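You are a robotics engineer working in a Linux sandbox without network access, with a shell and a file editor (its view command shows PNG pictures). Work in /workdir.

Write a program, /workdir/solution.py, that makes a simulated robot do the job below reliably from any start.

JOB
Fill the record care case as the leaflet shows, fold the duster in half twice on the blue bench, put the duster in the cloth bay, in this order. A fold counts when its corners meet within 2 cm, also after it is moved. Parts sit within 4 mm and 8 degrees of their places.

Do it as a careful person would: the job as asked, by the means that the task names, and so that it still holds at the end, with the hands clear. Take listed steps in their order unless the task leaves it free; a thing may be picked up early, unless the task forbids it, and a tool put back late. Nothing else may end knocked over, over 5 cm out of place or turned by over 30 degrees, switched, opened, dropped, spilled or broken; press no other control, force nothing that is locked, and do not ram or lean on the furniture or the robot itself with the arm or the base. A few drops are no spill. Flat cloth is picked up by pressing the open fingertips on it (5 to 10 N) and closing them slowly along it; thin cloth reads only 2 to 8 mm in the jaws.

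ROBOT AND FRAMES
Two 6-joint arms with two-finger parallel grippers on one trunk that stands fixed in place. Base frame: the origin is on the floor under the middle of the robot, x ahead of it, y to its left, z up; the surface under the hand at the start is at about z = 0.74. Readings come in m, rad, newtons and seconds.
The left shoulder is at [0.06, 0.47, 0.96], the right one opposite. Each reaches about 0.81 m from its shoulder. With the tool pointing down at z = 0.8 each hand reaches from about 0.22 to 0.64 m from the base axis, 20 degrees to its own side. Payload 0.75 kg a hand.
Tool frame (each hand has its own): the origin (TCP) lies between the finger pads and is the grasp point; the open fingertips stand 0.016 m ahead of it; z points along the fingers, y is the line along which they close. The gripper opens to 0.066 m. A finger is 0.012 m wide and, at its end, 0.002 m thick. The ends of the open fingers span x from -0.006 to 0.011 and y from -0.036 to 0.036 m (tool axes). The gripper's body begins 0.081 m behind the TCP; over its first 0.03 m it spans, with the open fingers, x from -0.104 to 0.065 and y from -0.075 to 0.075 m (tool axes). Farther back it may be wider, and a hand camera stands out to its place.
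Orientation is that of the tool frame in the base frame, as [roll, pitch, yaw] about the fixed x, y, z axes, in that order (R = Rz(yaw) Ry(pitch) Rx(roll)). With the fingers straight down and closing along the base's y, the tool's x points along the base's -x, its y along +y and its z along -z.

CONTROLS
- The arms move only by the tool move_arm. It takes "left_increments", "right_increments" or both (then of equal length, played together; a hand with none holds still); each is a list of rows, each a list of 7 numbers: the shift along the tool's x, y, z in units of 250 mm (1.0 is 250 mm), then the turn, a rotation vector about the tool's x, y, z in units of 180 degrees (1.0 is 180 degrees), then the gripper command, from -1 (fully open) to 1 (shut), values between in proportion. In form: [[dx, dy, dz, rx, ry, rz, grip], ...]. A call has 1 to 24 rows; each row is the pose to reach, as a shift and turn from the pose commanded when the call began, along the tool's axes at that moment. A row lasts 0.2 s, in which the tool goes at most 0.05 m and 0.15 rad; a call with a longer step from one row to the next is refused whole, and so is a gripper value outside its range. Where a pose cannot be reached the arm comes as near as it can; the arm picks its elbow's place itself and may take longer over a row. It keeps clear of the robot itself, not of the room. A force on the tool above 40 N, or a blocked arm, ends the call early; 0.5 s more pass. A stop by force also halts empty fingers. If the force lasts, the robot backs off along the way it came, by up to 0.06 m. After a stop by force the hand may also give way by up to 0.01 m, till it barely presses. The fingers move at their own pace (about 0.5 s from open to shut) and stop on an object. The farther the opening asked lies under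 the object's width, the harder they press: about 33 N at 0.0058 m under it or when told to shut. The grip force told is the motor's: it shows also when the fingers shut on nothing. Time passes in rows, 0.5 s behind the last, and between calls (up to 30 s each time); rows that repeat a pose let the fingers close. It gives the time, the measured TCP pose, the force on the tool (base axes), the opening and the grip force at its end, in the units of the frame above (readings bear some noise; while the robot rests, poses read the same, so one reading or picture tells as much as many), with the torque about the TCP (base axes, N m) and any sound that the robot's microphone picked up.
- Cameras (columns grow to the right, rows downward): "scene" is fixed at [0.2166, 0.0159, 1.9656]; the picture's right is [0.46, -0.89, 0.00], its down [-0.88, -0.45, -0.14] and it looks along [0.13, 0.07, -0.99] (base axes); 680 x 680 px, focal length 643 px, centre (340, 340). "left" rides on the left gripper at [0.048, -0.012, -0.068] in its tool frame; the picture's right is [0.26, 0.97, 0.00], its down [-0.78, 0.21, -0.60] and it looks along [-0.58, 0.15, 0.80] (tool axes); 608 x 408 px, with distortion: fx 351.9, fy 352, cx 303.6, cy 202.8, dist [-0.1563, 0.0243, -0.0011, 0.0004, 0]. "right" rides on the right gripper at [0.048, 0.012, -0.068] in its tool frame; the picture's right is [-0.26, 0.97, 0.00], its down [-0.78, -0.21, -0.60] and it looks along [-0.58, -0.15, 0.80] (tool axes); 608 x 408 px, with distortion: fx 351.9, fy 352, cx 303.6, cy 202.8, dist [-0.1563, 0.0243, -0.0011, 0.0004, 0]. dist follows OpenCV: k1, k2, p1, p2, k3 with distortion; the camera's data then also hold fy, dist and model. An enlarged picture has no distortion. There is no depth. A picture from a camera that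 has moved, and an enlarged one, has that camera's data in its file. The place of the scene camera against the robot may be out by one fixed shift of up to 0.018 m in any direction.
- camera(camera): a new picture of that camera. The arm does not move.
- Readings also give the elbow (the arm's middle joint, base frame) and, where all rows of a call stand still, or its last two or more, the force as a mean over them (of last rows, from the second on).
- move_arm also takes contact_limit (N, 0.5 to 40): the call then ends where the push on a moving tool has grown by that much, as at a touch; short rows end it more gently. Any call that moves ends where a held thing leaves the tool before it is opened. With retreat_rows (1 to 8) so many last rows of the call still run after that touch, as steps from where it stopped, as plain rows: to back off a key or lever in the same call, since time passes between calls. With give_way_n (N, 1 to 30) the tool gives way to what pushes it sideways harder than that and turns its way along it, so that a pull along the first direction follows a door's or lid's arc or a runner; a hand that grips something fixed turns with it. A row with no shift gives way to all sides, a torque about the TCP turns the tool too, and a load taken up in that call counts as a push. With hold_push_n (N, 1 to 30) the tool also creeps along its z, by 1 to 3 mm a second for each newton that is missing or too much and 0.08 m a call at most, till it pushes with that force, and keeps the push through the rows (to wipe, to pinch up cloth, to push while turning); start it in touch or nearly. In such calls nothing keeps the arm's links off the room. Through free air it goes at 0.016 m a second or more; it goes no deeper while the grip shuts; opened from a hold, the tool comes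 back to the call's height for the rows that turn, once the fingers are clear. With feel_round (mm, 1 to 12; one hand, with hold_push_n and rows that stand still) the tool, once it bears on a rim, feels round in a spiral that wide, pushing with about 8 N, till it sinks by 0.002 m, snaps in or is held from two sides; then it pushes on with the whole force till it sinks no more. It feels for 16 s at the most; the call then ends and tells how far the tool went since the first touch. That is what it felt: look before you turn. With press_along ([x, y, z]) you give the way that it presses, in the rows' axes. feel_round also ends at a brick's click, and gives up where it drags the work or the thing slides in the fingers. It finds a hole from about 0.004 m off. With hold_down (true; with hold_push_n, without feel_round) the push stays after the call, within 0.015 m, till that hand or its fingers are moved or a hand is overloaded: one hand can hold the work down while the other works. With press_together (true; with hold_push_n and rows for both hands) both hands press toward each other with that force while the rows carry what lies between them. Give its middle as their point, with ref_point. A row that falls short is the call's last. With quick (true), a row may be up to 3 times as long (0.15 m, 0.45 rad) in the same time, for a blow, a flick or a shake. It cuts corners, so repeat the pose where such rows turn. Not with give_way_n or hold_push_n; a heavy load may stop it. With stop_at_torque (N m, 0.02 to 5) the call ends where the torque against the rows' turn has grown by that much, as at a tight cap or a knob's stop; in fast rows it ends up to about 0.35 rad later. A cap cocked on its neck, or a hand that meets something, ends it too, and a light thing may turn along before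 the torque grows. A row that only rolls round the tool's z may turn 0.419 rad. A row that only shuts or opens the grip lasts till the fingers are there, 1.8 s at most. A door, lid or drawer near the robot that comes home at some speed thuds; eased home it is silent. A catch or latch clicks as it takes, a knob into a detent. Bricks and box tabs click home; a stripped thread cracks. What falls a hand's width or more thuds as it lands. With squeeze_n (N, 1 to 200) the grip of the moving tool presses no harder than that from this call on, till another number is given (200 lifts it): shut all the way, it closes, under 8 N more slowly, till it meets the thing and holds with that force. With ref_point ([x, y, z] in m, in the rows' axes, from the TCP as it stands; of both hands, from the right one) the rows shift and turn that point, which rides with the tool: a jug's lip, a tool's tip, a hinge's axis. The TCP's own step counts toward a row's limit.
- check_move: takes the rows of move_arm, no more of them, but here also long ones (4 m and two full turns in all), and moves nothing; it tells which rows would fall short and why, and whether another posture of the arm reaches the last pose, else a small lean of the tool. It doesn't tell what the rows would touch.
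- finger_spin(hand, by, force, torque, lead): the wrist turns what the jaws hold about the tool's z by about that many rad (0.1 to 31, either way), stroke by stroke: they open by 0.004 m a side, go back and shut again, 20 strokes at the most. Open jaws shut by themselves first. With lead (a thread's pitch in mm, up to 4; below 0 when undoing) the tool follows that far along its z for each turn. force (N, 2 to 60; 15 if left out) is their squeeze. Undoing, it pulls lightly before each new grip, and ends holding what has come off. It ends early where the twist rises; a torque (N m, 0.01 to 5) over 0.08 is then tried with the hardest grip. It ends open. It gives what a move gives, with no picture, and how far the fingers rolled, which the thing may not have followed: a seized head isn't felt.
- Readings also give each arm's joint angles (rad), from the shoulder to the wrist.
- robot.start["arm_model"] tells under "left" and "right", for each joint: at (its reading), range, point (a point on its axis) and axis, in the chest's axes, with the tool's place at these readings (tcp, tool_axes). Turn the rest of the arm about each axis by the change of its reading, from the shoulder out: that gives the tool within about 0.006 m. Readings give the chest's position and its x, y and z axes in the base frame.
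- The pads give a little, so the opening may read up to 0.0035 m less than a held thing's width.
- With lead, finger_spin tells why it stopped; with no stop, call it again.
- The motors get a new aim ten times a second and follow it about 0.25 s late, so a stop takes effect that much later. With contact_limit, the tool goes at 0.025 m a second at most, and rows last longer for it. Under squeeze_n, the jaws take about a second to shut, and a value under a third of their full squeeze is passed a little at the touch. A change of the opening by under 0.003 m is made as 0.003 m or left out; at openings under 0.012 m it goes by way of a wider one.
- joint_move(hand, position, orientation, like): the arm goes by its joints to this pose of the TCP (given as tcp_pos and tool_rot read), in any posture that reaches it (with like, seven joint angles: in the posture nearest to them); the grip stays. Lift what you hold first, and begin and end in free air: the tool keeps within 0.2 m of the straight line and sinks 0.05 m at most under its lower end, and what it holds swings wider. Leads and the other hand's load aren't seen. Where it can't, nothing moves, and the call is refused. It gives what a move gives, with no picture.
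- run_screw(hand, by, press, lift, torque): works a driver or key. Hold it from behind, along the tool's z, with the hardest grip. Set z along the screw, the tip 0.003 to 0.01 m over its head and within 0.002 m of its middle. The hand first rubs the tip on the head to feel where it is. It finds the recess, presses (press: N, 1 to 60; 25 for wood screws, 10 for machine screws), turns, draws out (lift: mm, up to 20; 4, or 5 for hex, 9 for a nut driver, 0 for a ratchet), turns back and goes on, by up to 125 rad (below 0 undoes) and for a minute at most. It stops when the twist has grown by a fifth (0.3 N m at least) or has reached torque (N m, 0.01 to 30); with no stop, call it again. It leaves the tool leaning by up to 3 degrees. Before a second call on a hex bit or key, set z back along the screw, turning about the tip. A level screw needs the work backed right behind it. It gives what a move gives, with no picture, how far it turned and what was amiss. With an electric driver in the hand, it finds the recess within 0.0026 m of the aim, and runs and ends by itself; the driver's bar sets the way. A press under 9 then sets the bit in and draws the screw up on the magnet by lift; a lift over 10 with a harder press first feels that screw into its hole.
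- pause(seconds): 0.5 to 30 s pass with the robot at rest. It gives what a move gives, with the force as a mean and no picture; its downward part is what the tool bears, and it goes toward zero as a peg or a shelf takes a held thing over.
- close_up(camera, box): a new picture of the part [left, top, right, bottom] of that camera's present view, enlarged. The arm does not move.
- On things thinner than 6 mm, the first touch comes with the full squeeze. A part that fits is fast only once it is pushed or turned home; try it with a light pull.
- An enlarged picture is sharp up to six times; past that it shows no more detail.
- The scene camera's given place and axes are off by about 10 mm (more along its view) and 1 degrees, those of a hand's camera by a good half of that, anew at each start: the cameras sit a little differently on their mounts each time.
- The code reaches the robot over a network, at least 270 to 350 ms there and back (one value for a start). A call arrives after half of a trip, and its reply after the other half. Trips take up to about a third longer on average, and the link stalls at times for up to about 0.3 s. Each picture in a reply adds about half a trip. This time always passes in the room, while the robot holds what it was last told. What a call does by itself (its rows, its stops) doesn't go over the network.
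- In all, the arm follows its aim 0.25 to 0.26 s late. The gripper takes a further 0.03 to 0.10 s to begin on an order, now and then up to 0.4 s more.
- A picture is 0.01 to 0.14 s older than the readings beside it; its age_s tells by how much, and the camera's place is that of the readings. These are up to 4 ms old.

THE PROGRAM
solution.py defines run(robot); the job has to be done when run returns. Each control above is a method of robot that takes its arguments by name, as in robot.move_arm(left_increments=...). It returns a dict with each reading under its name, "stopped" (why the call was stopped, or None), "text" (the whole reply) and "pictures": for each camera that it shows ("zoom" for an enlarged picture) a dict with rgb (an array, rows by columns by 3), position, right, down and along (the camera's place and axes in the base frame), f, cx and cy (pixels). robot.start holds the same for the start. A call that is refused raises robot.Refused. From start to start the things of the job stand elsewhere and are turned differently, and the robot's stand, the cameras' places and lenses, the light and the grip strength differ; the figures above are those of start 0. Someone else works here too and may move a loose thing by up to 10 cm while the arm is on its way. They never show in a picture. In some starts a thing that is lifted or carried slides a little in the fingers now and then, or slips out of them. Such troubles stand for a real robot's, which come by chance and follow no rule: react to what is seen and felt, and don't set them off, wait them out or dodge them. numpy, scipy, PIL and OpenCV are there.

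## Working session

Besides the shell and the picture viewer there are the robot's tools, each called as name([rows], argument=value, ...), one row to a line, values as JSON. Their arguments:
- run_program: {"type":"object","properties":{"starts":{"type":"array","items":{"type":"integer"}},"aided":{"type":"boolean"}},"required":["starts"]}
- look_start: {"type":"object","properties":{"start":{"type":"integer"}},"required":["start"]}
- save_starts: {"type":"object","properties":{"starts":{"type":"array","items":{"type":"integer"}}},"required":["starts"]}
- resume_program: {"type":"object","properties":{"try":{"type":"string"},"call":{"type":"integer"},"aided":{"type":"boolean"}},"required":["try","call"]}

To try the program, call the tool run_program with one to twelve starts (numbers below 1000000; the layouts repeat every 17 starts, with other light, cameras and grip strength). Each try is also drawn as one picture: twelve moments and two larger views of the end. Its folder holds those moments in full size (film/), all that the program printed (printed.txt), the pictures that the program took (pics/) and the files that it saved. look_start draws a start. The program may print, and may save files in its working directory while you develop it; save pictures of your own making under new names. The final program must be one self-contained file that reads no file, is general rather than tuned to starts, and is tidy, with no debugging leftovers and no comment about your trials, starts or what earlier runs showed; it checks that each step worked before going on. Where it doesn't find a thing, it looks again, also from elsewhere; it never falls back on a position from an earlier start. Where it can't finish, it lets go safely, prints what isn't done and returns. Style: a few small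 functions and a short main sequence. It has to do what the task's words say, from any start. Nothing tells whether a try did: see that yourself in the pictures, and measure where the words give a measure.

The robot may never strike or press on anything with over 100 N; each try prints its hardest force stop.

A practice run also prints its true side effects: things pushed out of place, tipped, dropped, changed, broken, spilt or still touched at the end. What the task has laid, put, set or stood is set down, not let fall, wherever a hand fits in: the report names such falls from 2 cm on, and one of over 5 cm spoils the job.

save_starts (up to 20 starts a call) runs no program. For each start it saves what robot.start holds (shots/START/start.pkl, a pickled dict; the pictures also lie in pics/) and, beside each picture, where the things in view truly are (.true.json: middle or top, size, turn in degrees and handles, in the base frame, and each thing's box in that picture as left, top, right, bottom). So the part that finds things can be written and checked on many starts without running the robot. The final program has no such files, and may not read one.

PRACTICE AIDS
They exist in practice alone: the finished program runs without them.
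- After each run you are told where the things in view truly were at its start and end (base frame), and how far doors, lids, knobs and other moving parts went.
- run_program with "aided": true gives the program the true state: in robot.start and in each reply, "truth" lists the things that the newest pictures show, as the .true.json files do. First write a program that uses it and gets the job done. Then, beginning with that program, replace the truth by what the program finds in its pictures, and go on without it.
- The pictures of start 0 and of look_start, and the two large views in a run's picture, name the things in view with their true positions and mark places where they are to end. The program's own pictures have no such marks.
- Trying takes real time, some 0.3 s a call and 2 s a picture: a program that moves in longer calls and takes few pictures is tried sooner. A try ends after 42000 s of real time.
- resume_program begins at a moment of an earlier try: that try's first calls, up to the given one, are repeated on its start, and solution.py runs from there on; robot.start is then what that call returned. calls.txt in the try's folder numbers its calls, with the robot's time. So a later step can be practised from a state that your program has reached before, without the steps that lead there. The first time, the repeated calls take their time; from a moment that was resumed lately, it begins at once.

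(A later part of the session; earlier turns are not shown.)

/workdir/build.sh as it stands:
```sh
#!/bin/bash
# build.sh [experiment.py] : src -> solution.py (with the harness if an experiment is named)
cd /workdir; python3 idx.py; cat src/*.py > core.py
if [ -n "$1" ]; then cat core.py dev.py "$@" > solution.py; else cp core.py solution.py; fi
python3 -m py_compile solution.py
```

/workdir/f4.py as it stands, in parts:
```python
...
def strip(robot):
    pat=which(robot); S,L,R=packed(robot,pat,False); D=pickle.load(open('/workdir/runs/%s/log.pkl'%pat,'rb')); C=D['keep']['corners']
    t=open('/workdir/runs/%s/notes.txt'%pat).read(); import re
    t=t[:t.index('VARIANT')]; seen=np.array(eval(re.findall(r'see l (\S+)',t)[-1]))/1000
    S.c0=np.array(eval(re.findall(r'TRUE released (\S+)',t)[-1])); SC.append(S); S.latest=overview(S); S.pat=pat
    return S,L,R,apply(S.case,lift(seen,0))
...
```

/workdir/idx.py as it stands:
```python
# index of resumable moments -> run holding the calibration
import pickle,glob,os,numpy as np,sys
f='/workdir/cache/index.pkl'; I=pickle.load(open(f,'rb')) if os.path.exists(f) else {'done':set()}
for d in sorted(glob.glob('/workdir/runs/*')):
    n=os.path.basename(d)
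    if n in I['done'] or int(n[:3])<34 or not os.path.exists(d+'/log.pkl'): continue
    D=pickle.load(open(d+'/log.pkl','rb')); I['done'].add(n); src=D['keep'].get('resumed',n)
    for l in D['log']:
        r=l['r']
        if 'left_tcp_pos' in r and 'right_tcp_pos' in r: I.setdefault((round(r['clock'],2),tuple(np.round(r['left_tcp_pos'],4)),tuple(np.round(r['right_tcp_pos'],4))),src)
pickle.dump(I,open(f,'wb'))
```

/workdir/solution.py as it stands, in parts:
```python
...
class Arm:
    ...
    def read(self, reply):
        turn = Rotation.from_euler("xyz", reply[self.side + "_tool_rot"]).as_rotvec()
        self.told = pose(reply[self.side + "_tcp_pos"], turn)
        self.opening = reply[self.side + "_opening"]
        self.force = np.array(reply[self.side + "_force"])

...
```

```bash
cd /workdir && cat src/40_plan.py src/50_pack.py
```

```text
# ---------------------------------------------------------------- planning a move

EASE = 0.003  # how far each finger opens to let go
PAD = np.array([0.0025, 0, 0.016])  # between the fingertips
BODY = np.vstack([  # the undersides of the rail, the motor and the camera, in the tool frame
    grid(np.linspace(-0.03, 0.034, 7), np.linspace(-0.075, 0.075, 15), [-0.065]),
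    grid(np.linspace(-0.105, -0.04, 7), np.linspace(-0.075, 0.075, 15), [-0.081]),
    grid([-0.105, 0.065], np.linspace(-0.075, 0.075, 15), [-0.081, -0.11]),
    grid([0.045, 0.056, 0.067], np.linspace(-0.025, 0.025, 5), [-0.066])])


@cache
def hand_points(opening):
    """Points all over the gripper, in the tool frame."""
    points = [BODY]
    for share in np.linspace(0, 1, 11) ** 1.3:
        half = np.array([0.0085 + 0.0215 * share, 0.0015 + 0.0125 * share])
        ring = np.vstack([outline(half, 0, 0.007)[0], grid((-1, 1), (-1, 1)) * half]) + (PAD[0], opening / 2 + half[1])
        points += [lift(ring * (1, side), PAD[2] - 0.061 * share) for side in (-1, 1)]
    return np.vstack(points)


def hand_room(scene, T, opening, part):
    """How far the gripper at T stays from everything but this part."""
    points = apply(T, hand_points(round(opening, 3)))
    return min(scene.clearance(points, [part]), points[:len(BODY), 2].min() - BENCH - FLOOR)


def crowding(room):
    return np.inf if room < 0.0015 else 60 * max(0.009 - room, 0) + 2 * max(0.03 - room, 0)


def strain(arm, T):
    """How awkward it is for the arm to work at T and above it."""
    if not (arm.reaches(T) and arm.reaches(raised(T, 0.05))):
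        return np.inf
    q = arm.joints(T)
    return 0.1 * q[3] ** 2 + 0.02 * q[5] ** 2 + max(0.95 - q[2], 0) + max(0.7 - q[2], 0) + max(0.6 - q[4], 0)


def effort(arm, T, part):
    """How hard it is for the shoulder to lift the part at T."""
    torque = moments(arm.joints(T) + arm.errors[:6], part.load)[1]
    return np.inf if torque > 11.2 else max(torque - 10.2, 0)


Grasp = namedtuple("Grasp", "cost arm T opening held")  # held: the part in the tool frame once the jaws are shut
Move = namedtuple("Move", "cost part grasp goal put")  # put: the step that takes it to its goal


def lying(place):
    return place[2, 2] < 0.7


def grasp_pose(part, place, yaw, tilt, roll, along, low):
    """Tool pose with the fingertips no nearer than low to the part's foot, and clear of what it lies on."""
    touch = part.width / 2 - 0.007 if lying(place) else min(0.008, (part.band[1] - low) / 2)
    height = low + touch * np.cos(tilt) + 0.0085 * abs(np.sin(tilt)) + part.width / 2 * abs(np.sin(roll))
    return place @ pose((along, 0, height), (roll, 0, 0)) @ tool((0, 0, 0), yaw, tilt) @ pose((0, 0, touch) - PAD)


def grasps(scene, arms, part, direct, lifting=True):
    """The ways to take a part where it is, the best first. As they shut, the jaws turn it by the skew.

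    The tilt counts from the part's own axis, so that one which lies is taken from its top end if that can be done.
    To drag a long part that lies across the arm's reach, the hand may also roll.
    """
    place, found = scene.places[part], []
    alongs = (0, -0.014, 0.014, -0.027, 0.027) if part.long else (0,)
    skews = (0,) if part.round else (0, -0.15, 0.15) if direct else (0, -0.15, 0.15, -0.3, 0.3, -0.45, 0.45)
    by_wall = part.long and not direct and 0 < outside(CASE, 0, apply(inv(scene.case), place[:3, 3])) < part.width / 2 + 0.022
    gaps = (0.009, 0.0055, EASE) if scene.astray(part) or by_wall else (0.009, 0.0055)
    tilts = np.arange(0, 0.5 if direct else 2.4 if lying(place) else 0.92, 0.06)
    low = part.band[0] + (0.005 if by_wall else 0 if direct or part.band[0] > 0.015 or scene.astray(part) else -0.005)
    rolls = (0, -0.2, 0.2, -0.4, 0.4) if part.long and not lifting else (0,)
    for arm, turn, along, skew, roll, sign in product(arms, range(part.symmetry), alongs, skews, rolls, (1, -1)[:1 + lying(place)]):
        yaw, known = 2 * np.pi * turn / part.symmetry, len(found)
        for tilt in sign * tilts:
            T = grasp_pose(part, place, yaw + skew, tilt, roll, along, low)
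            if T[2, 2] > -0.55 or abs(T[2, 1]) > 0.25 + abs(roll) or len(found) >= known + 6:
                continue
            cost = strain(arm, T) + abs(tilt) + 1.2 * abs(skew) + 10 * abs(along) + (effort(arm, T, part) if lifting else 0)
            cost += 0.3 * sum(np.linalg.norm(twist(inv(T) @ other) / np.repeat([0.015, 0.4], 3)) < 1 for other in scene.failed)
            for gap in gaps if cost < np.inf else ():
                opening = min(part.width / np.cos(skew) + 0.035 * abs(np.tan(skew)) + 2 * gap, OPEN)
                room = hand_room(scene, T, opening, part)
                if room > min(gap / 2, 0.003):
                    held = inv(grasp_pose(part, place, yaw, tilt, roll, along, low)) @ place
                    found.append(Grasp(cost + crowding(room) + 40 * (0.009 - gap) + 2 * abs(T[2, 1]), arm, T, opening, held))
    return sorted(found, key=lambda grasp: grasp.cost)


def best_move(scene, part, options, goals, limit, put):
    """The best grasp and pose to set the part down at, below a limit of cost; goals are pairs of cost and pose."""
    best = Move(limit, part, None, None, put)
    for grasp, (cost, goal) in product(options[:40], goals):
        cost += grasp.cost
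        if cost < best.cost and np.linalg.norm(goal[:2, 3] - grasp.arm.foot[:2, 3]) < 0.76:
            T = goal @ inv(grasp.held)
            cost += strain(grasp.arm, T) + effort(grasp.arm, T, part)
            cost += crowding(hand_room(scene, T, part.width + 2 * EASE, part)) if cost < best.cost else 0
            best = Move(cost, part, grasp, goal, put) if cost < best.cost else best
    return best


def best_drag(scene, arms, part):
    """The best way to slide a part that cannot be lifted where it stands toward the arm."""
    place, best = scene.places[part], Move(-0.008, part, None, None, drag)
    body = apply(place, part.mesh[:, ::3].reshape(-1, 3))
    margin, duster = min(0.004, scene.clearance(body, [part]) - 0.007), find_duster(scene, scene.latest)
    for grasp, angle in product(grasps(scene, arms, part, False, False)[:24], np.arange(-1.2, 1.21, 0.15)):
        inward = np.r_[grasp.arm.foot[:2, 3] - place[:2, 3], 0]
        awkward = 0.005 * grasp.cost + 0.02 * max(1 - grasp.arm.joints(grasp.T)[2], 0)
        for length in np.arange(0.01, 0.2, 0.01):
            shift = pose(apply(flat(0, 0, 0, angle), length * unit(inward)))
            room = min(hand_room(scene, shift @ grasp.T, part.width + 2 * EASE, part), scene.clearance(apply(shift, body), [part]) - margin)
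            rumples = duster and part.distance(apply(inv(shift @ place), duster.area[::7])).min() < 0.005
            if room < 0.006 or rumples or not grasp.arm.reaches(shift @ grasp.T):
                break
            awkward = max(awkward, 0.012 - room)
            cost = awkward + 0.05 * length + max(np.linalg.norm(inward - shift[:3, 3]), 0.56) - np.linalg.norm(inward)
            best = Move(cost, part, grasp, shift @ place, drag) if cost < best.cost else best
    return best


def turned(place, count):
    return [place @ flat(0, 0, 0, 2 * np.pi * k / count) for k in range(count)]


def resting_places(scene, arms, part):
    """Free places in the bay and on the bench, cheapest where the arm next to the pockets can take the part well.

    One that lies can also be laid down again, with its top toward that arm.
    """
    shoulder = min((arm.foot[:3, 3] for arm in arms), key=lambda s: np.linalg.norm(s - scene.pocket(part)[:3, 3]))
    bay = apply(scene.case, lift(grid(*[np.linspace(-0.054, 0.054, 5)] * 2) + BAY[0], FLOOR))
    place, goals = scene.places[part], []
    in_bay = within(BAY, apply(inv(scene.case), place[:3, 3])) > 0 and not scene.astray(part)
    for spot in scene.bare if in_bay else np.vstack([bay, scene.bare]):
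        room = scene.clearance(spot[None] + (0, 0, 0.005), [part]) - part.size
        far, way = (np.linalg.norm((spot - point)[:2]) for point in (shoulder, place[:3, 3]))
        if room > 0.012 and way > 0.04 and 0.33 < far < 0.65:
            cost = 8 * max(0.05 - room, 0) + 6 * max(far - 0.54, 0) + way + 0.3 * (spot[2] > BENCH)
            goals += [(cost, T) for T in turned(pose(spot), 18)]
            if lying(place) and room > 0.09:
                stance = pose(spot, (0, 0, bearing(spot - shoulder) - np.pi / 2))
                goals += [(cost + 3 + abs(yaw), stance @ flat(0, 0, 0, yaw) @ next(part.stances(False))) for yaw in (0, -0.5, 0.5)]
    return sorted(goals, key=lambda goal: goal[0])


def in_the_way(scene, arms, part):
    """The loose part that stands most in the way: of the best grasp on this one, or else in the bay."""
    alone = copy(scene)
    alone.places = {other: T for other, T in scene.places.items() if other is part or scene.seated(other)}
    options, others = grasps(alone, arms, part, False, False), set(scene.places) - set(alone.places)
    if not (options and others):
        raise Unfinished("the %s is out of reach" % part.name)
    needed = apply(scene.case, [(*BAY[0], RIM)]) if grasps(scene, arms, part, False) else apply(options[0].T, hand_points(OPEN))
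    return min(others, key=lambda other: other.distance(apply(inv(scene.places[other]), needed)).min())


def plan_move(scene, arms, part):
    """The next move: the part to its pocket, else to a better place, else one that is in its way to another place."""
    pockets = [(0, T) for T in turned(scene.pocket(part), part.symmetry)]
    direct = best_move(scene, part, grasps(scene, arms, part, True), pockets, np.inf, insert)
    for _ in range(3):
        if direct.cost < 1.0:
            return direct
        moves = [best_move(scene, part, grasps(scene, arms, part, False), resting_places(scene, arms, part), direct.cost - 0.5, set_down), direct]
        if (part.load > 2 or not any(move.grasp for move in moves)) and support(scene.case, scene.places[part][:3, 3]) == BENCH:
            moves.insert(0, best_drag(scene, arms, part))
        for move in moves:
            if move.grasp:
                return move
        part = in_the_way(scene, arms, part)
    raise Unfinished("there is no room for the hand at the %s" % part.name)


# ---------------------------------------------------------------- packing the case

SLIDE = 0.02  # room under a carried part, as it may slide down in the fingers
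TURNS = (0, 0.4, -0.4, 0.8, -0.8, 1.3)  # of the hand, to look from other sides


def travel(scene, arm, goal, part=None, held=None):
    """Go to a pose, up, across and down, no higher than it takes to pass over everything."""
    points = hand_points(round(arm.grip if part is None else part.width, 3))
    if part is not None:
        points = np.vstack([points, apply(held, part.mesh[::2, ::3]).reshape(-1, 3)])
    start, pace, arm.trim = arm.T, 1 / (1 + 0.5 * arm.load), np.zeros(6)
    room = 0.012 if part is None else SLIDE
    for level in BENCH + np.arange(0.015, 0.25, 0.012):
        ends = [raised(T, max(level - apply(T, points)[:, 2].min(), 0)) for T in (start, goal)]
        path = sweep(*map(arm.joints, ends), pace)
        between = [arm.place(q) for q in np.linspace(arm.joints(ends[0]), path[-1], int(3 * len(path) * pace) + 2)]
        if all(scene.clearance(cloud, [part]) > room and cloud[:, 2].min() > BENCH + room for cloud in (apply(T, points) for T in between)):
            break
    arm.follow(arm.line(start, ends[0], 0.015 * pace) + path + arm.line(ends[1], goal, 0.015 * pace))


def persist(step, *arguments):
    """Do a step that can be taken up again from wherever an arm was stopped."""
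    for _ in range(3):
        with suppress(Retry):
            return step(*arguments)
    raise Unfinished("an arm is held up")


def park(scene, arm):
    persist(travel, scene, arm, arm.place(arm.parking))
    persist(arm.jump, arm.place(arm.parking))


def look_at(scene, arm, point, distance, turn):
    """A view of a point between the open fingertips, from as nearly above as the hand gets; None if it cannot."""
    mount, arm.grip = arm.mount[:3, 3], OPEN
    for tilt in np.arange(-0.25, 0.9, 0.05):
        turned = tool((0, 0, 0), bearing(point - arm.foot[:3, 3]) + turn, tilt)
        T = pose(point - apply(turned, mount + distance * unit(PAD - mount))) @ turned
        if arm.reaches(T) and arm.joints(T)[2] > 0.7:
            persist(travel, scene, arm, T)
            return arm.look()
    return None


def inspect(scene, arms, part, wide):
    """Look from close by how a part has come to rest, as the wide view alone cannot tell its height nor always its side."""
    guess = scene.places[part]
    middle = apply(guess, part.middle)
    arm, ray = min(arms, key=lambda arm: np.linalg.norm(arm.foot[:3, 3] - middle)), wide.T[:3, 3] - middle
    if view := look_at(scene, arm, middle, 0.2, 0):
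        rolls = QUARTER_TURN * np.array([(0, 0, 0), (1, 0, 0), (2, 0, 0), (3, 0, 0), (0, 1, 0), (0, 3, 0)])
        guesses = [pose(z * ray / ray[2]) @ about(middle, (0, 0, yaw)) @ guess @ about(part.middle, roll)
                   for z, yaw, roll in product(np.arange(-0.016, 0.035, 0.008), (0, -0.3, 0.3), rolls)]
        T, match = max((fit_part(view, part, T, 0.006, 0.2, 0.005, [wide]) for T in guesses), key=lambda fit: fit[1])
        T = fit_part(view, part, T, 0.003, 0.1, 0.003, [wide])[0]
        lowest = min(apply(T, part.mesh).reshape(-1, 3), key=lambda point: point[2])
        gap = lowest[2] - support(scene.case, lowest)
        if match > LIKELY and (scene.astray(part) or T[2, 2] < 0.9):
            scene.places[part] = raised(T, -gap) if abs(gap) < 0.004 else T
        park(scene, arm)


def survey(scene, arms, lost=None):
    """Look where everything stands; what the fixed camera does not show is looked for with the hands' cameras."""
    middle = apply(scene.case, (0.15, 0, 0))
    wide = scene.latest = scene.zoom(middle, 0.38)
    scene.find_case(wide)
    scene.find_leaflet(wide)
    scene.find_bare(wide)
    missing = scene.find_parts(wide, PARTS)
    for turn, arm in product(TURNS, arms):
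        if missing and (view := look_at(scene, arm, middle, 0.42, turn)):
            missing = scene.find_parts(view, missing)
            park(scene, arm)
    if missing:
        raise Unfinished("the %s was not found" % missing[0].name)
    for part in PARTS:
        if scene.astray(part) or part is lost:
            inspect(scene, arms, part, wide)


def see_part(scene, arm, part, guess):
    """The part on its surface as the hand camera sees it now."""
    T, match = fit_part(scene.unblocked(arm.look(), part, guess), part, guess, 0.004, rise=0.001)
    if match < LIKELY or np.linalg.norm(T[:3, 3] - guess[:3, 3]) > 0.008:
        raise Retry("the %s is not where it was" % part.name)
    return T


def see_held(view, arm, part, held):
    """The part in the tool frame, also where it has clearly slid or pivoted in the fingers."""
    view, points = without(view, {}), apply(held, part.mesh).reshape(-1, 3)
    hide(view, apply(arm.T, points[np.abs(points[:, 1]) < part.width / 2 + 0.002]), 0)
    tilt = 0.06 if part.long else 0.015
    fits = [(0, *fit_part(view, part, arm.T @ held, 0.002, tilt, rise=0.001))]
    fits += [(0.15, *fit_part(view, part, raised(arm.T @ held, z), 0.0015, tilt, rise=0.003)) for z in np.arange(-0.02, 0.018, 0.004)]
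    fits += [(0.3, *fit_part(view, part, arm.T @ about(PAD, (0, turn, 0)) @ held, 0.002, 0.06, rise=0.002)) for turn in (-0.4, -0.2, 0.2, 0.4)]
    _, T, match = max(fits, key=lambda fit: fit[2] - fit[0])
    if match < 0.5 or abs(arm.opening - part.width) > 0.005:
        raise Retry("the %s has slipped in the fingers" % part.name)
    return inv(arm.T) @ T


def see_case(scene, view, guess, places):
    """The case as the hand camera sees it now, if enough of it shows beside these parts."""
    view = without(view, places)
    if len(edge_pixels(view, case_edges, guess)[0]) < 60:
        return guess
    case, share, _ = fit_case(view, guess, (0.003, 0.003, 0.002, 0.006, 0.006, 0.01), (12, 8, 5, 3, 2, 2))
    if share < 0.5:
        raise Retry("the case is not where it was")
    return case


def see_seated(view, part, home):
    """A part that was let go in its pocket: there, unless it clearly stands higher or askew."""
    settled = fit_part(view, part.sunk(), home, 0.002, 0.02, rise=0.0005)
    perches = [fit_part(view, part.sunk(), raised(home, z), 0.002, 0.1, rise=0.002) for z in (0.004, 0.008, DEPTH)]
    T, match = max(perches, key=lambda fit: fit[1])
    return T if match > settled[1] + 0.15 and (T[2, 3] > home[2, 3] + 0.0035 or T[2, 2] < UPRIGHT) else home


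def take(scene, part, grasp):
    """Shut the jaws on a part, looking at it again on the way."""
    arm, place = grasp.arm, scene.places[part]
    relative, arm.grip = inv(place) @ grasp.T, grasp.opening
    rise = apply(place, part.mesh)[..., 2].max() + 0.012 - apply(grasp.T, hand_points(OPEN))[:, 2].min()
    backs = [pose(rise * (np.array([0, 0, 1]) - share * np.r_[grasp.T[:2, 2], 0])) for share in (1, 0.5, 0)]
    back = max(backs, key=lambda back: min(hand_room(scene, blend(np.eye(4), back, k) @ grasp.T, grasp.opening, part) for k in (0.3, 0.6, 1)).clip(max=0.007))
    travel(scene, arm, back @ grasp.T)
    seen = see_part(scene, arm, part, place)
    T = raised(seen, place[2, 3] - seen[2, 3]) @ relative
    arm.settle(back @ T, blend(np.eye(4), back, 0.7) @ T, 0.002)
    arm.settle(blend(np.eye(4), back, 0.7) @ T, T, 0.0018)
    arm.stay([part.width + 0.004, 0, 0, 0])
    if abs(arm.opening - part.width) > 0.005 + 0.01 * abs(T[2, 1]):
        raise Retry("the jaws missed the %s" % part.name)
    arm.load = part.load
    return inv(arm.T) @ T @ grasp.held


def let_go(scene, arm, part):
    arm.load = 0.0
    arm.follow([arm.q])
    arm.stay([part.width + 2 * EASE] * 3)
    arm.move(raised(arm.T, 0.035), step=0.008)


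def set_down(scene, arm, part, held, goal):
    """Stand the held part on the bench or in the bay."""
    travel(scene, arm, raised(goal, SLIDE) @ inv(held), part, held)
    T = goal @ inv(see_held(arm.look(), arm, part, held))
    arm.lower(raised(T, 0.012), raised(T, -0.001))
    scene.places[part] = goal
    let_go(scene, arm, part)


def drag(scene, arm, part, held, goal):
    """Slide the held part over the bench."""
    arm.load = part.load / 2
    try:
        arm.move(pose(np.r_[(goal - arm.T @ held)[:2, 3], 0]) @ arm.T, step=0.004)
    finally:
        scene.places[part] = arm.T @ held
    let_go(scene, arm, part)


def nearest_turn(part, goal, T):
    """The goal, turned about its axis as much like T as the part's shape allows."""
    turn, step = heading(inv(goal) @ T), 2 * np.pi / part.symmetry
    return goal @ flat(0, 0, 0, turn if part.round else step * np.round(turn / step))


def shifted(T, ahead, aside, up):
    """The tool pose T shifted on the level, across and along its closing line, and up."""
    left = unit(T[:3, 1] * (1, 1, 0))
    return pose(ahead * np.cross(left, (0, 0, 1)) + aside * left + (0, 0, up)) @ T


def sink(arm, T, bottom):
    """Lower a part into its pocket, from where T has it on the floor; tells whether it went in.

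    One that catches with its edge tips in; it is then pushed on toward its lower end.
    """
    if arm.lower(raised(T, DEPTH + 0.01), raised(T, DEPTH - 0.0055))[2] > 0.002:
        return False
    return any(arm.lower(shifted(T, ahead, 0, DEPTH - 0.0055 + abs(ahead)), shifted(T, ahead / 2, 0, bottom))[2] < 0.0035
               for ahead in (0, 0.0025, -0.0025))


def insert(scene, arm, part, held, goal):
    """Bring the held part over its pocket by what the hand camera sees, and feel round till it goes in."""
    case, local = scene.case, inv(scene.case) @ goal
    others = {other: inv(case) @ T for other, T in scene.places.items() if other is not part}
    travel(scene, arm, raised(goal, DEPTH + SLIDE) @ inv(held), part, held)
    for ahead, aside in np.array([(3, 0), (11, 0), (-6, 0), (3, 9), (3, -9), (3, 0), (19, 0), (-14, 0)]) / 10000:
        view = arm.look()
        held = see_held(view, arm, part, held)
        case = see_case(scene, view, case, {**{other: case @ T for other, T in others.items()}, part: arm.T @ held})
        T = shifted(nearest_turn(part, case @ local, arm.T @ held) @ inv(held), ahead, aside, 0)
        bottom = max(FOAM + 0.0005 - apply(inv(case) @ T, hand_points(round(part.width, 3)))[:, 2].min(), -0.001)
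        if bottom > DEPTH / 2 or hand_room(scene, T, part.width, part) < -0.002:
            raise Retry("the %s cannot go in as it is held" % part.name)
        arm.settle(raised(T, DEPTH + 0.015), raised(T, DEPTH + 0.004), 0.0006)
        if sink(arm, T, bottom):
            scene.places[part] = goal
            let_go(scene, arm, part)
            view = arm.look()
            case = see_case(scene, view, case, {other: case @ T for other, T in {**others, part: local}.items()})
            scene.places[part] = scene.case @ inv(case) @ see_seated(view, part, case @ local)
            return
        arm.move(raised(T, DEPTH + 0.012), step=0.004)
    raise Retry("the %s does not go in" % part.name)


def withdraw(scene, arms, move, held):
    """After a step has failed: set down a part that is still held, by feel as it may have slid, and let go."""
    arm, part = move.grasp.arm, move.part
    if held is not None and arm.grip == 0 and arm.opening > 0.005:
        T = scene.places[part] @ inv(held)
        if np.linalg.norm((arm.T - T)[:2, 3]) > 0.008:
            goal = best_move(scene, part, [move.grasp], resting_places(scene, arms, part), np.inf, set_down).goal
            T = T if goal is None else goal @ inv(held)
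            travel(scene, arm, raised(T, 2 * SLIDE), part, inv(T) @ raised(T @ held, -SLIDE))
        for height in np.arange(0, arm.T[2, 3] - T[2, 3], 0.008)[::-1]:
            if arm.lower(arm.T, raised(T, height))[2] > 0.005:
                break
        scene.places[part] = T @ held
    let_go(scene, arm, part)


def pack(scene, arms):
    """Put the parts in their pockets, in the order of the leaflet."""
    lost = None
    for _ in range(40):
        survey(scene, arms, lost)
        waiting = [part for part in PARTS if not scene.seated(part)]
        if not waiting:
            return
        move, held, lost = plan_move(scene, arms, waiting[0]), None, None
        try:
            held = take(scene, move.part, move.grasp)
            move.put(scene, move.grasp.arm, move.part, held, move.goal)
        except Retry:
            scene.failed.append(move.grasp.T)
            persist(withdraw, scene, arms, move, held)
            lost = None if held is None else move.part
        park(scene, move.grasp.arm)
    raise Unfinished("the %s is not in its pocket" % waiting[0].name)
```

```bash
cd /workdir && python3 - <<'E'
import glob
for k,f in enumerate(sorted(glob.glob('src/*.py'))):
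    s=open(f).read().strip('\n'); open(f,'w').write(('\n\n' if k else '')+s+'\n')
E
./build.sh && python3 -m pyflakes solution.py 2>/dev/null; grep -nE "open\(|note\(|truth|pickle|print\(" solution.py; wc -l solution.py; cp solution.py bak/solution_218.py; cp -r src bak/src_218
```

```text
1840:        print("Stopped: %s. Not done: %s." % (trouble, "; ".join(steps)))
1840 solution.py
```

run_program(starts=[266,267,268,269,270,271,272,273,274,275,276,277])

```text
start 266: the program ran to its end; ended at 1158 s after 464 calls; force stops 0; side effects: none; picture: runs/218_start266/film.png
truly, at the start (base frame, m): wash bottle middle [0.615, -0.135, 0.788], turned -82.0 degrees; stylus fluid bottle middle [0.616, -0.207, 0.771], turned -72.0 degrees; stylus brush middle [0.572, -0.339, 0.761], turned -104.0 degrees; record weight middle [0.55, -0.083, 0.762], turned -79.0 degrees; single adapter middle [0.558, -0.165, 0.754], turned -93.0 degrees; bubble level middle [0.545, -0.278, 0.753], turned -67.0 degrees; record brush middle [0.564, 0.022, 0.755], turned -92.0 degrees; spare stylus pod middle [0.611, -0.286, 0.756], turned -49.0 degrees; duster middle [0.47, 0.271, 0.742], its own corners [[0.301, 0.39, 0.741], [0.341, 0.115, 0.741], [0.637, 0.146, 0.741], [0.594, 0.438, 0.741]], 98% lying open; blue bench top [0.625, 0.1, 0.74], turned -90.0 degrees; cloth bay top [0.4, -0.071, 0.746], turned -90.0 degrees; record care case middle [0.4, -0.155, 0.755], turned -90.0 degrees
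truly, at the end (base frame, m): wash bottle middle [0.465, -0.202, 0.794], turned -113.0 degrees; stylus fluid bottle middle [0.466, -0.258, 0.777], turned -115.0 degrees; stylus brush middle [0.466, -0.31, 0.767], turned -30.0 degrees; record weight middle [0.399, -0.205, 0.768], turned -35.0 degrees; single adapter middle [0.4, -0.265, 0.76], turned -49.0 degrees; bubble level middle [0.399, -0.314, 0.759], turned 6.0 degrees; record brush middle [0.334, -0.226, 0.761], turned 90.0 degrees; spare stylus pod middle [0.334, -0.31, 0.762], turned 1.0 degrees; duster middle [0.407, -0.083, 0.748], its own corners [[0.489, -0.027, 0.747], [0.486, -0.026, 0.75], [0.488, -0.024, 0.748], [0.488, -0.024, 0.747]], 26% lying open; blue bench top [0.625, 0.1, 0.74], turned -90.0 degrees; cloth bay top [0.4, -0.071, 0.746], turned -90.0 degrees

start 267: the program ran to its end; ended at 1080 s after 430 calls; force stops 0; side effects: none; picture: runs/218_start267/film.png
truly, at the start (base frame, m): wash bottle middle [0.63, -0.158, 0.788], turned -56.0 degrees; stylus fluid bottle middle [0.603, -0.238, 0.771], turned -107.0 degrees; stylus brush middle [0.643, -0.224, 0.761], turned -90.0 degrees; record weight middle [0.63, -0.063, 0.762], turned -98.0 degrees; single adapter middle [0.547, -0.183, 0.754], turned -65.0 degrees; bubble level middle [0.534, -0.263, 0.753], turned -95.0 degrees; record brush middle [0.571, 0.073, 0.755], turned -97.0 degrees; spare stylus pod middle [0.634, -0.311, 0.756], turned -86.0 degrees; duster middle [0.47, 0.271, 0.742], its own corners [[0.301, 0.39, 0.741], [0.341, 0.115, 0.741], [0.637, 0.146, 0.741], [0.594, 0.438, 0.741]], 98% lying open; blue bench top [0.625, 0.1, 0.74], turned -90.0 degrees; cloth bay top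 [0.4, -0.071, 0.746], turned -90.0 degrees; record care case middle [0.4, -0.155, 0.755], turned -90.0 degrees
truly, at the end (base frame, m): wash bottle middle [0.465, -0.201, 0.794], turned -8.0 degrees; stylus fluid bottle middle [0.466, -0.256, 0.777], turned -137.0 degrees; stylus brush middle [0.466, -0.31, 0.767], turned -29.0 degrees; record weight middle [0.4, -0.204, 0.768], turned -75.0 degrees; single adapter middle [0.4, -0.263, 0.76], turned 10.0 degrees; bubble level middle [0.4, -0.313, 0.759], turned -5.0 degrees; record brush middle [0.334, -0.224, 0.761], turned -90.0 degrees; spare stylus pod middle [0.335, -0.309, 0.762], turned 0.0 degrees; duster middle [0.395, -0.066, 0.748], its own corners [[0.463, 0.008, 0.747], [0.46, 0.008, 0.749], [0.461, 0.01, 0.748], [0.462, 0.01, 0.747]], 26% lying open; blue bench top [0.625, 0.1, 0.74], turned -90.0 degrees; cloth bay top [0.4, -0.071, 0.746], turned -90.0 degrees

start 268: the program ran to its end; ended at 1068 s after 429 calls; force stops 0; side effects: none; picture: runs/218_start268/film.png
truly, at the start (base frame, m): wash bottle middle [0.638, -0.094, 0.788], turned -111.0 degrees; stylus fluid bottle middle [0.619, -0.221, 0.771], turned -73.0 degrees; stylus brush middle [0.531, -0.366, 0.761], turned -85.0 degrees; record weight middle [0.562, -0.07, 0.762], turned -89.0 degrees; single adapter middle [0.553, -0.191, 0.754], turned -86.0 degrees; bubble level middle [0.539, -0.275, 0.753], turned -87.0 degrees; record brush middle [0.565, 0.021, 0.755], turned -96.0 degrees; spare stylus pod middle [0.662, -0.292, 0.756], turned -109.0 degrees; duster middle [0.47, 0.271, 0.742], its own corners [[0.301, 0.39, 0.741], [0.341, 0.115, 0.741], [0.637, 0.146, 0.741], [0.594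, 0.438, 0.741]], 98% lying open; blue bench top [0.625, 0.1, 0.74], turned -90.0 degrees; cloth bay top [0.4, -0.071, 0.746], turned -90.0 degrees; record care case middle [0.4, -0.155, 0.755], turned -90.0 degrees
truly, at the end (base frame, m): wash bottle middle [0.464, -0.201, 0.794], turned -37.0 degrees; stylus fluid bottle middle [0.464, -0.256, 0.777], turned -118.0 degrees; stylus brush middle [0.465, -0.309, 0.767], turned 34.0 degrees; record weight middle [0.399, -0.204, 0.768], turned -60.0 degrees; single adapter middle [0.397, -0.265, 0.76], turned 18.0 degrees; bubble level middle [0.398, -0.313, 0.759], turned 8.0 degrees; record brush middle [0.333, -0.224, 0.761], turned 90.0 degrees; spare stylus pod middle [0.332, -0.309, 0.762], turned -178.0 degrees; duster middle [0.408, -0.086, 0.748], its own corners [[0.491, -0.031, 0.747], [0.49, -0.031, 0.75], [0.491, -0.028, 0.748], [0.49, -0.028, 0.747]], 26% lying open; blue bench top [0.625, 0.1, 0.74], turned -90.0 degrees; cloth bay top [0.397, -0.071, 0.746], turned -90.0 degrees

start 269: the program ran to its end; ended at 1139 s after 466 calls; force stops 0; side effects: none; picture: runs/218_start269/film.png
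truly, at the start (base frame, m): wash bottle middle [0.625, -0.058, 0.788], turned -72.0 degrees; stylus fluid bottle middle [0.605, -0.256, 0.771], turned -117.0 degrees; stylus brush middle [0.532, -0.353, 0.761], turned -94.0 degrees; record weight middle [0.547, -0.085, 0.762], turned -90.0 degrees; single adapter middle [0.579, -0.168, 0.754], turned -84.0 degrees; bubble level middle [0.556, -0.245, 0.753], turned -100.0 degrees; record brush middle [0.548, 0.014, 0.755], turned -105.0 degrees; spare stylus pod middle [0.616, -0.315, 0.756], turned -105.0 degrees; duster middle [0.47, 0.271, 0.742], its own corners [[0.301, 0.39, 0.741], [0.341, 0.115, 0.741], [0.637, 0.146, 0.741], [0.594, 0.439, 0.741]], 98% lying open; blue bench top [0.625, 0.1, 0.74], turned -90.0 degrees; cloth bay top [0.4, -0.071, 0.746], turned -90.0 degrees; record care case middle [0.4, -0.155, 0.755], turned -90.0 degrees; leaflet middle [0.804, -0.134, 0.873], turned -77.0 degrees
truly, at the end (base frame, m): wash bottle middle [0.465, -0.201, 0.794], turned 17.0 degrees; stylus fluid bottle middle [0.466, -0.256, 0.777], turned -132.0 degrees; stylus brush middle [0.466, -0.308, 0.767], turned 26.0 degrees; record weight middle [0.399, -0.203, 0.768], turned -59.0 degrees; single adapter middle [0.399, -0.263, 0.76], turned -24.0 degrees; bubble level middle [0.398, -0.312, 0.759], turned 5.0 degrees; record brush middle [0.333, -0.225, 0.761], turned -90.0 degrees; spare stylus pod middle [0.334, -0.307, 0.762], turned -90.0 degrees; duster middle [0.404, -0.078, 0.748], its own corners [[0.482, -0.016, 0.747], [0.481, -0.02, 0.75], [0.482, -0.012, 0.748], [0.481, -0.013, 0.747]], 26% lying open; blue bench top [0.625, 0.1, 0.74], turned -90.0 degrees; cloth bay top [0.4, -0.07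, 0.746], turned -90.0 degrees

start 270: the program ran to its end; ended at 1047 s after 416 calls; force stops 0; side effects: none; picture: runs/218_start270/film.png
truly, at the start (base frame, m): wash bottle middle [0.535, -0.074, 0.788], turned -87.0 degrees; stylus fluid bottle middle [0.601, -0.242, 0.771], turned -55.0 degrees; stylus brush middle [0.53, -0.347, 0.761], turned -104.0 degrees; record weight middle [0.599, -0.072, 0.762], turned -87.0 degrees; single adapter middle [0.55, -0.168, 0.754], turned -98.0 degrees; bubble level middle [0.639, -0.189, 0.753], turned -92.0 degrees; record brush middle [0.595, 0.032, 0.755], turned -62.0 degrees; spare stylus pod middle [0.613, -0.309, 0.756], turned -64.0 degrees; duster middle [0.47, 0.271, 0.742], its own corners [[0.301, 0.39, 0.741], [0.341, 0.115, 0.741], [0.637, 0.146, 0.741], [0.594, 0.438, 0.741]], 98% lying open; blue bench top [0.625, 0.1, 0.74], turned -90.0 degrees; cloth bay top [0.4, -0.071, 0.746], turned -90.0 degrees; record care case middle [0.4, -0.155, 0.755], turned -90.0 degrees
truly, at the end (base frame, m): wash bottle middle [0.469, -0.199, 0.794], turned -100.0 degrees; stylus fluid bottle middle [0.471, -0.256, 0.777], turned -83.0 degrees; stylus brush middle [0.471, -0.308, 0.767], turned 4.0 degrees; record weight middle [0.404, -0.204, 0.768], turned -85.0 degrees; single adapter middle [0.404, -0.263, 0.76], turned -20.0 degrees; bubble level middle [0.404, -0.313, 0.759], turned 136.0 degrees; record brush middle [0.338, -0.224, 0.761], turned -89.0 degrees; spare stylus pod middle [0.339, -0.31, 0.762], turned 0.0 degrees; duster middle [0.395, -0.073, 0.752], its own corners [[0.459, -0.002, 0.747], [0.459, -0.003, 0.75], [0.46, 0.004, 0.749], [0.459, 0.004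, 0.748]], 26% lying open; blue bench top [0.625, 0.1, 0.74], turned -90.0 degrees; cloth bay top [0.402, -0.071, 0.746], turned -89.0 degrees

start 271: the program ran to its end; ended at 1032 s after 425 calls; force stops 0; side effects: none; picture: runs/218_start271/film.png
truly, at the start (base frame, m): wash bottle middle [0.649, -0.144, 0.788], turned -81.0 degrees; stylus fluid bottle middle [0.598, -0.219, 0.771], turned -103.0 degrees; stylus brush middle [0.595, -0.339, 0.761], turned -55.0 degrees; record weight middle [0.63, -0.061, 0.762], turned -107.0 degrees; single adapter middle [0.55, -0.141, 0.754], turned -84.0 degrees; bubble level middle [0.562, -0.269, 0.753], turned -77.0 degrees; record brush middle [0.574, 0.05, 0.755], turned -65.0 degrees; spare stylus pod middle [0.635, -0.287, 0.756], turned -115.0 degrees; duster middle [0.47, 0.271, 0.742], its own corners [[0.301, 0.39, 0.741], [0.341, 0.115, 0.741], [0.637, 0.146, 0.741], [0.594, 0.439, 0.741]], 98% lying open; blue bench top [0.625, 0.1, 0.74], turned -90.0 degrees; cloth bay top [0.4, -0.071, 0.746], turned -90.0 degrees; record care case middle [0.4, -0.155, 0.755], turned -90.0 degrees
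truly, at the end (base frame, m): wash bottle middle [0.465, -0.201, 0.794], turned -20.0 degrees; stylus fluid bottle middle [0.467, -0.257, 0.777], turned -117.0 degrees; stylus brush middle [0.467, -0.309, 0.767], turned 34.0 degrees; record weight middle [0.401, -0.204, 0.768], turned -62.0 degrees; single adapter middle [0.401, -0.263, 0.76], turned -24.0 degrees; bubble level middle [0.401, -0.313, 0.759], turned -21.0 degrees; record brush middle [0.335, -0.224, 0.761], turned -90.0 degrees; spare stylus pod middle [0.335, -0.309, 0.762], turned -90.0 degrees; duster middle [0.409, -0.077, 0.748], its own corners [[0.486, -0.013, 0.747], [0.483, -0.013, 0.75], [0.485, -0.01, 0.748], [0.484, -0.01, 0.747]], 26% lying open; blue bench top [0.625, 0.1, 0.74], turned -90.0 degrees; cloth bay top [0.4, -0.071, 0.746], turned -90.0 degrees

start 272: the program ran to its end; ended at 1054 s after 425 calls; force stops 0; side effects: none; picture: runs/218_start272/film.png
truly, at the start (base frame, m): wash bottle middle [0.678, -0.133, 0.788], turned -106.0 degrees; stylus fluid bottle middle [0.601, -0.178, 0.771], turned -86.0 degrees; stylus brush middle [0.559, -0.227, 0.761], turned -109.0 degrees; record weight middle [0.553, -0.098, 0.762], turned -86.0 degrees; single adapter middle [0.544, -0.159, 0.754], turned -90.0 degrees; bubble level middle [0.65, -0.189, 0.753], turned -57.0 degrees; record brush middle [0.554, 0.023, 0.755], turned -112.0 degrees; spare stylus pod middle [0.63, -0.328, 0.756], turned -48.0 degrees; duster middle [0.47, 0.271, 0.742], its own corners [[0.301, 0.39, 0.741], [0.341, 0.115, 0.741], [0.637, 0.146, 0.741], [0.594, 0.438, 0.741]], 98% lying open; blue bench top [0.625, 0.1, 0.74], turned -90.0 degrees; cloth bay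 top [0.4, -0.071, 0.746], turned -90.0 degrees; record care case middle [0.4, -0.155, 0.755], turned -90.0 degrees
truly, at the end (base frame, m): wash bottle middle [0.466, -0.202, 0.794], turned -151.0 degrees; stylus fluid bottle middle [0.466, -0.257, 0.777], turned -116.0 degrees; stylus brush middle [0.466, -0.31, 0.767], turned -32.0 degrees; record weight middle [0.401, -0.204, 0.768], turned -86.0 degrees; single adapter middle [0.399, -0.264, 0.76], turned -30.0 degrees; bubble level middle [0.401, -0.313, 0.759], turned -144.0 degrees; record brush middle [0.333, -0.226, 0.761], turned 90.0 degrees; spare stylus pod middle [0.335, -0.309, 0.762], turned -179.0 degrees; duster middle [0.413, -0.088, 0.749], its own corners [[0.496, -0.036, 0.752], [0.495, -0.034, 0.755], [0.496, -0.031, 0.755], [0.496, -0.032, 0.754]], 26% lying open; blue bench top [0.625, 0.1, 0.74], turned -90.0 degrees; cloth bay top [0.4, -0.071, 0.746], turned -90.0 degrees

start 273: the program ran to its end; ended at 1186 s after 424 calls; force stops 0; side effects: none; picture: runs/218_start273/film.png
truly, at the start (base frame, m): wash bottle middle [0.651, -0.145, 0.788], turned -109.0 degrees; stylus fluid bottle middle [0.596, -0.24, 0.771], turned -86.0 degrees; stylus brush middle [0.539, -0.373, 0.761], turned -102.0 degrees; record weight middle [0.619, -0.073, 0.762], turned -94.0 degrees; single adapter middle [0.542, -0.129, 0.754], turned -108.0 degrees; bubble level middle [0.643, -0.209, 0.753], turned -93.0 degrees; record brush middle [0.581, 0.018, 0.755], turned -45.0 degrees; spare stylus pod middle [0.547, -0.258, 0.756], turned -78.0 degrees; duster middle [0.47, 0.271, 0.742], its own corners [[0.301, 0.39, 0.741], [0.341, 0.115, 0.741], [0.637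, 0.146, 0.741], [0.594, 0.438, 0.741]], 98% lying open; blue bench top [0.625, 0.1, 0.74], turned -90.0 degrees; cloth bay top [0.4, -0.071, 0.746], turned -90.0 degrees
truly, at the end (base frame, m): wash bottle middle [0.465, -0.201, 0.794], turned -153.0 degrees; stylus fluid bottle middle [0.466, -0.257, 0.777], turned -116.0 degrees; stylus brush middle [0.465, -0.309, 0.767], turned 19.0 degrees; record weight middle [0.4, -0.203, 0.768], turned -109.0 degrees; single adapter middle [0.4, -0.265, 0.76], turned -47.0 degrees; bubble level middle [0.4, -0.312, 0.759], turned 148.0 degrees; record brush middle [0.333, -0.225, 0.761], turned -90.0 degrees; spare stylus pod middle [0.334, -0.308, 0.762], turned 0.0 degrees; duster middle [0.406, -0.081, 0.748], its own corners [[0.487, -0.021, 0.747], [0.482, -0.02, 0.749], [0.485, -0.017, 0.748], [0.485, -0.018, 0.747]], 26% lying open; blue bench top [0.625, 0.1, 0.74], turned -90.0 degrees; cloth bay top [0.4, -0.071, 0.746], turned -90.0 degrees

start 274: the program ran to its end; ended at 1282 s after 474 calls; force stops 0; side effects: none; picture: runs/218_start274/film.png
truly, at the start (base frame, m): wash bottle middle [0.595, -0.103, 0.788], turned -98.0 degrees; stylus fluid bottle middle [0.651, -0.128, 0.771], turned -69.0 degrees; stylus brush middle [0.581, -0.349, 0.761], turned -61.0 degrees; record weight middle [0.64, -0.028, 0.762], turned -97.0 degrees; single adapter middle [0.561, -0.18, 0.754], turned -74.0 degrees; bubble level middle [0.638, -0.187, 0.753], turned -108.0 degrees; record brush middle [0.568, 0.007, 0.755], turned -88.0 degrees; spare stylus pod middle [0.586, -0.261, 0.756], turned -70.0 degrees; duster middle [0.47, 0.271, 0.742], its own corners [[0.301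, 0.39, 0.741], [0.341, 0.115, 0.741], [0.637, 0.146, 0.741], [0.594, 0.438, 0.741]], 98% lying open; blue bench top [0.625, 0.1, 0.74], turned -90.0 degrees; cloth bay top [0.4, -0.071, 0.746], turned -90.0 degrees; record care case middle [0.4, -0.155, 0.755], turned -90.0 degrees
truly, at the end (base frame, m): wash bottle middle [0.467, -0.2, 0.794], turned -68.0 degrees; stylus fluid bottle middle [0.467, -0.257, 0.777], turned -8.0 degrees; stylus brush middle [0.466, -0.308, 0.767], turned 12.0 degrees; record weight middle [0.4, -0.204, 0.768], turned -7.0 degrees; single adapter middle [0.4, -0.264, 0.76], turned -15.0 degrees; bubble level middle [0.4, -0.313, 0.759], turned 129.0 degrees; record brush middle [0.335, -0.224, 0.761], turned -90.0 degrees; spare stylus pod middle [0.335, -0.308, 0.762], turned 90.0 degrees; duster middle [0.406, -0.081, 0.748], its own corners [[0.487, -0.02, 0.747], [0.483, -0.019, 0.749], [0.485, -0.018, 0.748], [0.486, -0.019, 0.747]], 26% lying open; blue bench top [0.625, 0.1, 0.74], turned -90.0 degrees; cloth bay top [0.4, -0.071, 0.746], turned -90.0 degrees

start 275: the program ran to its end; ended at 960 s after 394 calls; force stops 0; side effects: none; picture: runs/218_start275/film.png
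truly, at the start (base frame, m): wash bottle middle [0.613, -0.144, 0.788], turned -91.0 degrees; stylus fluid bottle middle [0.612, -0.245, 0.771], turned -79.0 degrees; stylus brush middle [0.549, -0.333, 0.761], turned -105.0 degrees; record weight middle [0.571, -0.071, 0.762], turned -89.0 degrees; single adapter middle [0.557, -0.194, 0.754], turned -79.0 degrees; bubble level middle [0.56, -0.271, 0.753], turned -114.0 degrees; record brush middle [0.599, 0.037, 0.755], turned -92.0 degrees; spare stylus pod middle [0.618, -0.326, 0.756], turned -89.0 degrees; duster middle [0.47, 0.271, 0.742], its own corners [[0.301, 0.39, 0.741], [0.341, 0.115, 0.741], [0.637, 0.146, 0.741], [0.594, 0.438, 0.741]], 98% lying open; blue bench top [0.625, 0.1, 0.74], turned -90.0 degrees; cloth bay top [0.4, -0.071, 0.746], turned -90.0 degrees; record care case middle [0.4, -0.155, 0.755], turned -90.0 degrees; leaflet middle [0.798, -0.12, 0.873], turned -100.0 degrees
truly, at the end (base frame, m): wash bottle middle [0.466, -0.201, 0.794], turned -45.0 degrees; stylus fluid bottle middle [0.467, -0.257, 0.777], turned -79.0 degrees; stylus brush middle [0.465, -0.309, 0.767], turned -14.0 degrees; record weight middle [0.4, -0.203, 0.768], turned -43.0 degrees; single adapter middle [0.4, -0.265, 0.76], turned 12.0 degrees; bubble level middle [0.4, -0.313, 0.759], turned -24.0 degrees; record brush middle [0.333, -0.224, 0.761], turned 90.0 degrees; spare stylus pod middle [0.335, -0.308, 0.762], turned 180.0 degrees; duster middle [0.406, -0.08, 0.748], its own corners [[0.488, -0.021, 0.747], [0.483, -0.019, 0.75], [0.485, -0.017, 0.748], [0.487, -0.019, 0.747]], 26% lying open; blue bench top [0.625, 0.1, 0.74], turned -90.0 degrees; cloth bay top [0.4, -0.071, 0.746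], turned -90.0 degrees

start 276: the program ran to its end; ended at 1087 s after 429 calls; force stops 0; side effects: none; picture: runs/218_start276/film.png
truly, at the start (base frame, m): wash bottle middle [0.652, -0.155, 0.788], turned -71.0 degrees; stylus fluid bottle middle [0.706, -0.163, 0.771], turned -68.0 degrees; stylus brush middle [0.587, -0.321, 0.761], turned -76.0 degrees; record weight middle [0.635, -0.062, 0.762], turned -55.0 degrees; single adapter middle [0.554, -0.172, 0.754], turned -95.0 degrees; bubble level middle [0.549, -0.273, 0.753], turned -105.0 degrees; record brush middle [0.542, -0.004, 0.755], turned -98.0 degrees; spare stylus pod middle [0.63, -0.255, 0.756], turned -56.0 degrees; duster middle [0.47, 0.271, 0.742], its own corners [[0.301, 0.39, 0.741], [0.341, 0.115, 0.741], [0.637, 0.146, 0.741], [0.594, 0.438, 0.741]], 98% lying open; blue bench top [0.625, 0.1, 0.74], turned -90.0 degrees; cloth bay top [0.4, -0.071, 0.746], turned -90.0 degrees; record care case middle [0.4, -0.155, 0.755], turned -90.0 degrees
truly, at the end (base frame, m): wash bottle middle [0.465, -0.2, 0.794], turned 4.0 degrees; stylus fluid bottle middle [0.467, -0.256, 0.777], turned -9.0 degrees; stylus brush middle [0.466, -0.309, 0.767], turned -46.0 degrees; record weight middle [0.401, -0.203, 0.768], turned 5.0 degrees; single adapter middle [0.4, -0.264, 0.76], turned -20.0 degrees; bubble level middle [0.401, -0.314, 0.759], turned 1.0 degrees; record brush middle [0.334, -0.225, 0.761], turned -90.0 degrees; spare stylus pod middle [0.335, -0.309, 0.762], turned -180.0 degrees; duster middle [0.409, -0.081, 0.749], its own corners [[0.492, -0.025, 0.747], [0.489, -0.024, 0.75], [0.49, -0.021, 0.748], [0.489, -0.021, 0.747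]], 26% lying open; blue bench top [0.625, 0.1, 0.74], turned -90.0 degrees; cloth bay top [0.4, -0.071, 0.746], turned -90.0 degrees

start 277: the program ran to its end; ended at 1058 s after 433 calls; force stops 0; side effects: none; picture: runs/218_start277/film.png
truly, at the start (base frame, m): wash bottle middle [0.644, -0.158, 0.788], turned -55.0 degrees; stylus fluid bottle middle [0.667, -0.229, 0.771], turned -64.0 degrees; stylus brush middle [0.55, -0.337, 0.761], turned -75.0 degrees; record weight middle [0.561, -0.075, 0.762], turned -99.0 degrees; single adapter middle [0.563, -0.152, 0.754], turned -68.0 degrees; bubble level middle [0.612, -0.237, 0.753], turned -85.0 degrees; record brush middle [0.574, 0.06, 0.755], turned -74.0 degrees; spare stylus pod middle [0.642, -0.33, 0.756], turned -52.0 degrees; duster middle [0.47, 0.271, 0.742], its own corners [[0.301, 0.39, 0.741], [0.341, 0.115, 0.741], [0.637, 0.146, 0.741], [0.594, 0.439, 0.741]], 98% lying open; blue bench top [0.625, 0.1, 0.74], turned -90.0 degrees; cloth bay top [0.4, -0.071, 0.746], turned -90.0 degrees; record care case middle [0.4, -0.155, 0.755], turned -90.0 degrees
truly, at the end (base frame, m): wash bottle middle [0.467, -0.2, 0.794], turned -100.0 degrees; stylus fluid bottle middle [0.469, -0.256, 0.777], turned -125.0 degrees; stylus brush middle [0.467, -0.308, 0.767], turned 15.0 degrees; record weight middle [0.402, -0.203, 0.768], turned -105.0 degrees; single adapter middle [0.402, -0.263, 0.76], turned -23.0 degrees; bubble level middle [0.403, -0.313, 0.759], turned 155.0 degrees; record brush middle [0.336, -0.225, 0.761], turned -90.0 degrees; spare stylus pod middle [0.335, -0.308, 0.762], turned -180.0 degrees; duster middle [0.408, -0.082,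 0.748], its own corners [[0.489, -0.025, 0.747], [0.487, -0.023, 0.749], [0.489, -0.021, 0.748], [0.488, -0.021, 0.747]], 26% lying open; blue bench top [0.625, 0.1, 0.74], turned -90.0 degrees; cloth bay top [0.402, -0.07, 0.746], turned -90.0 degrees
```

```bash
cd /workdir; cat runs/218*/printed.txt; python3 la.py 218; cat la.py; for d in runs/218*; do echo ${d##*start} $(grep -c . $d/calls.txt); done | tr '\n' ' '; head -5 runs/218_start266/calls.txt
```

```text
# la.py RUN : the last picture of each clean run, cropped
import sys
from tools import *
ims=[];lab=[]
for d in rd(sys.argv[1]):
    f=sorted(glob.glob(d+'/pics/*.png'),key=lambda f:int(os.path.basename(f).split('_')[0]))[-1]
    im=cv2.imread(f)[...,::-1]
    if im.shape[0]==408: im=im[0:280,90:440]
    ims.append(cv2.resize(im,(437,350),interpolation=cv2.INTER_CUBIC)); lab.append(d.split('start')[-1])
mont(ims,4,'v/a.png',labels=lab,scale=1)
266 464 267 430 268 429 269 466 270 416 271 425 272 425 273 424 274 474 275 394 276 429 277 433 1 5.5 s move_arm
2 6.6 s move_arm
3 7.7 s joint_move
4 9.7 s move_arm
5 10.8 s joint_move
```

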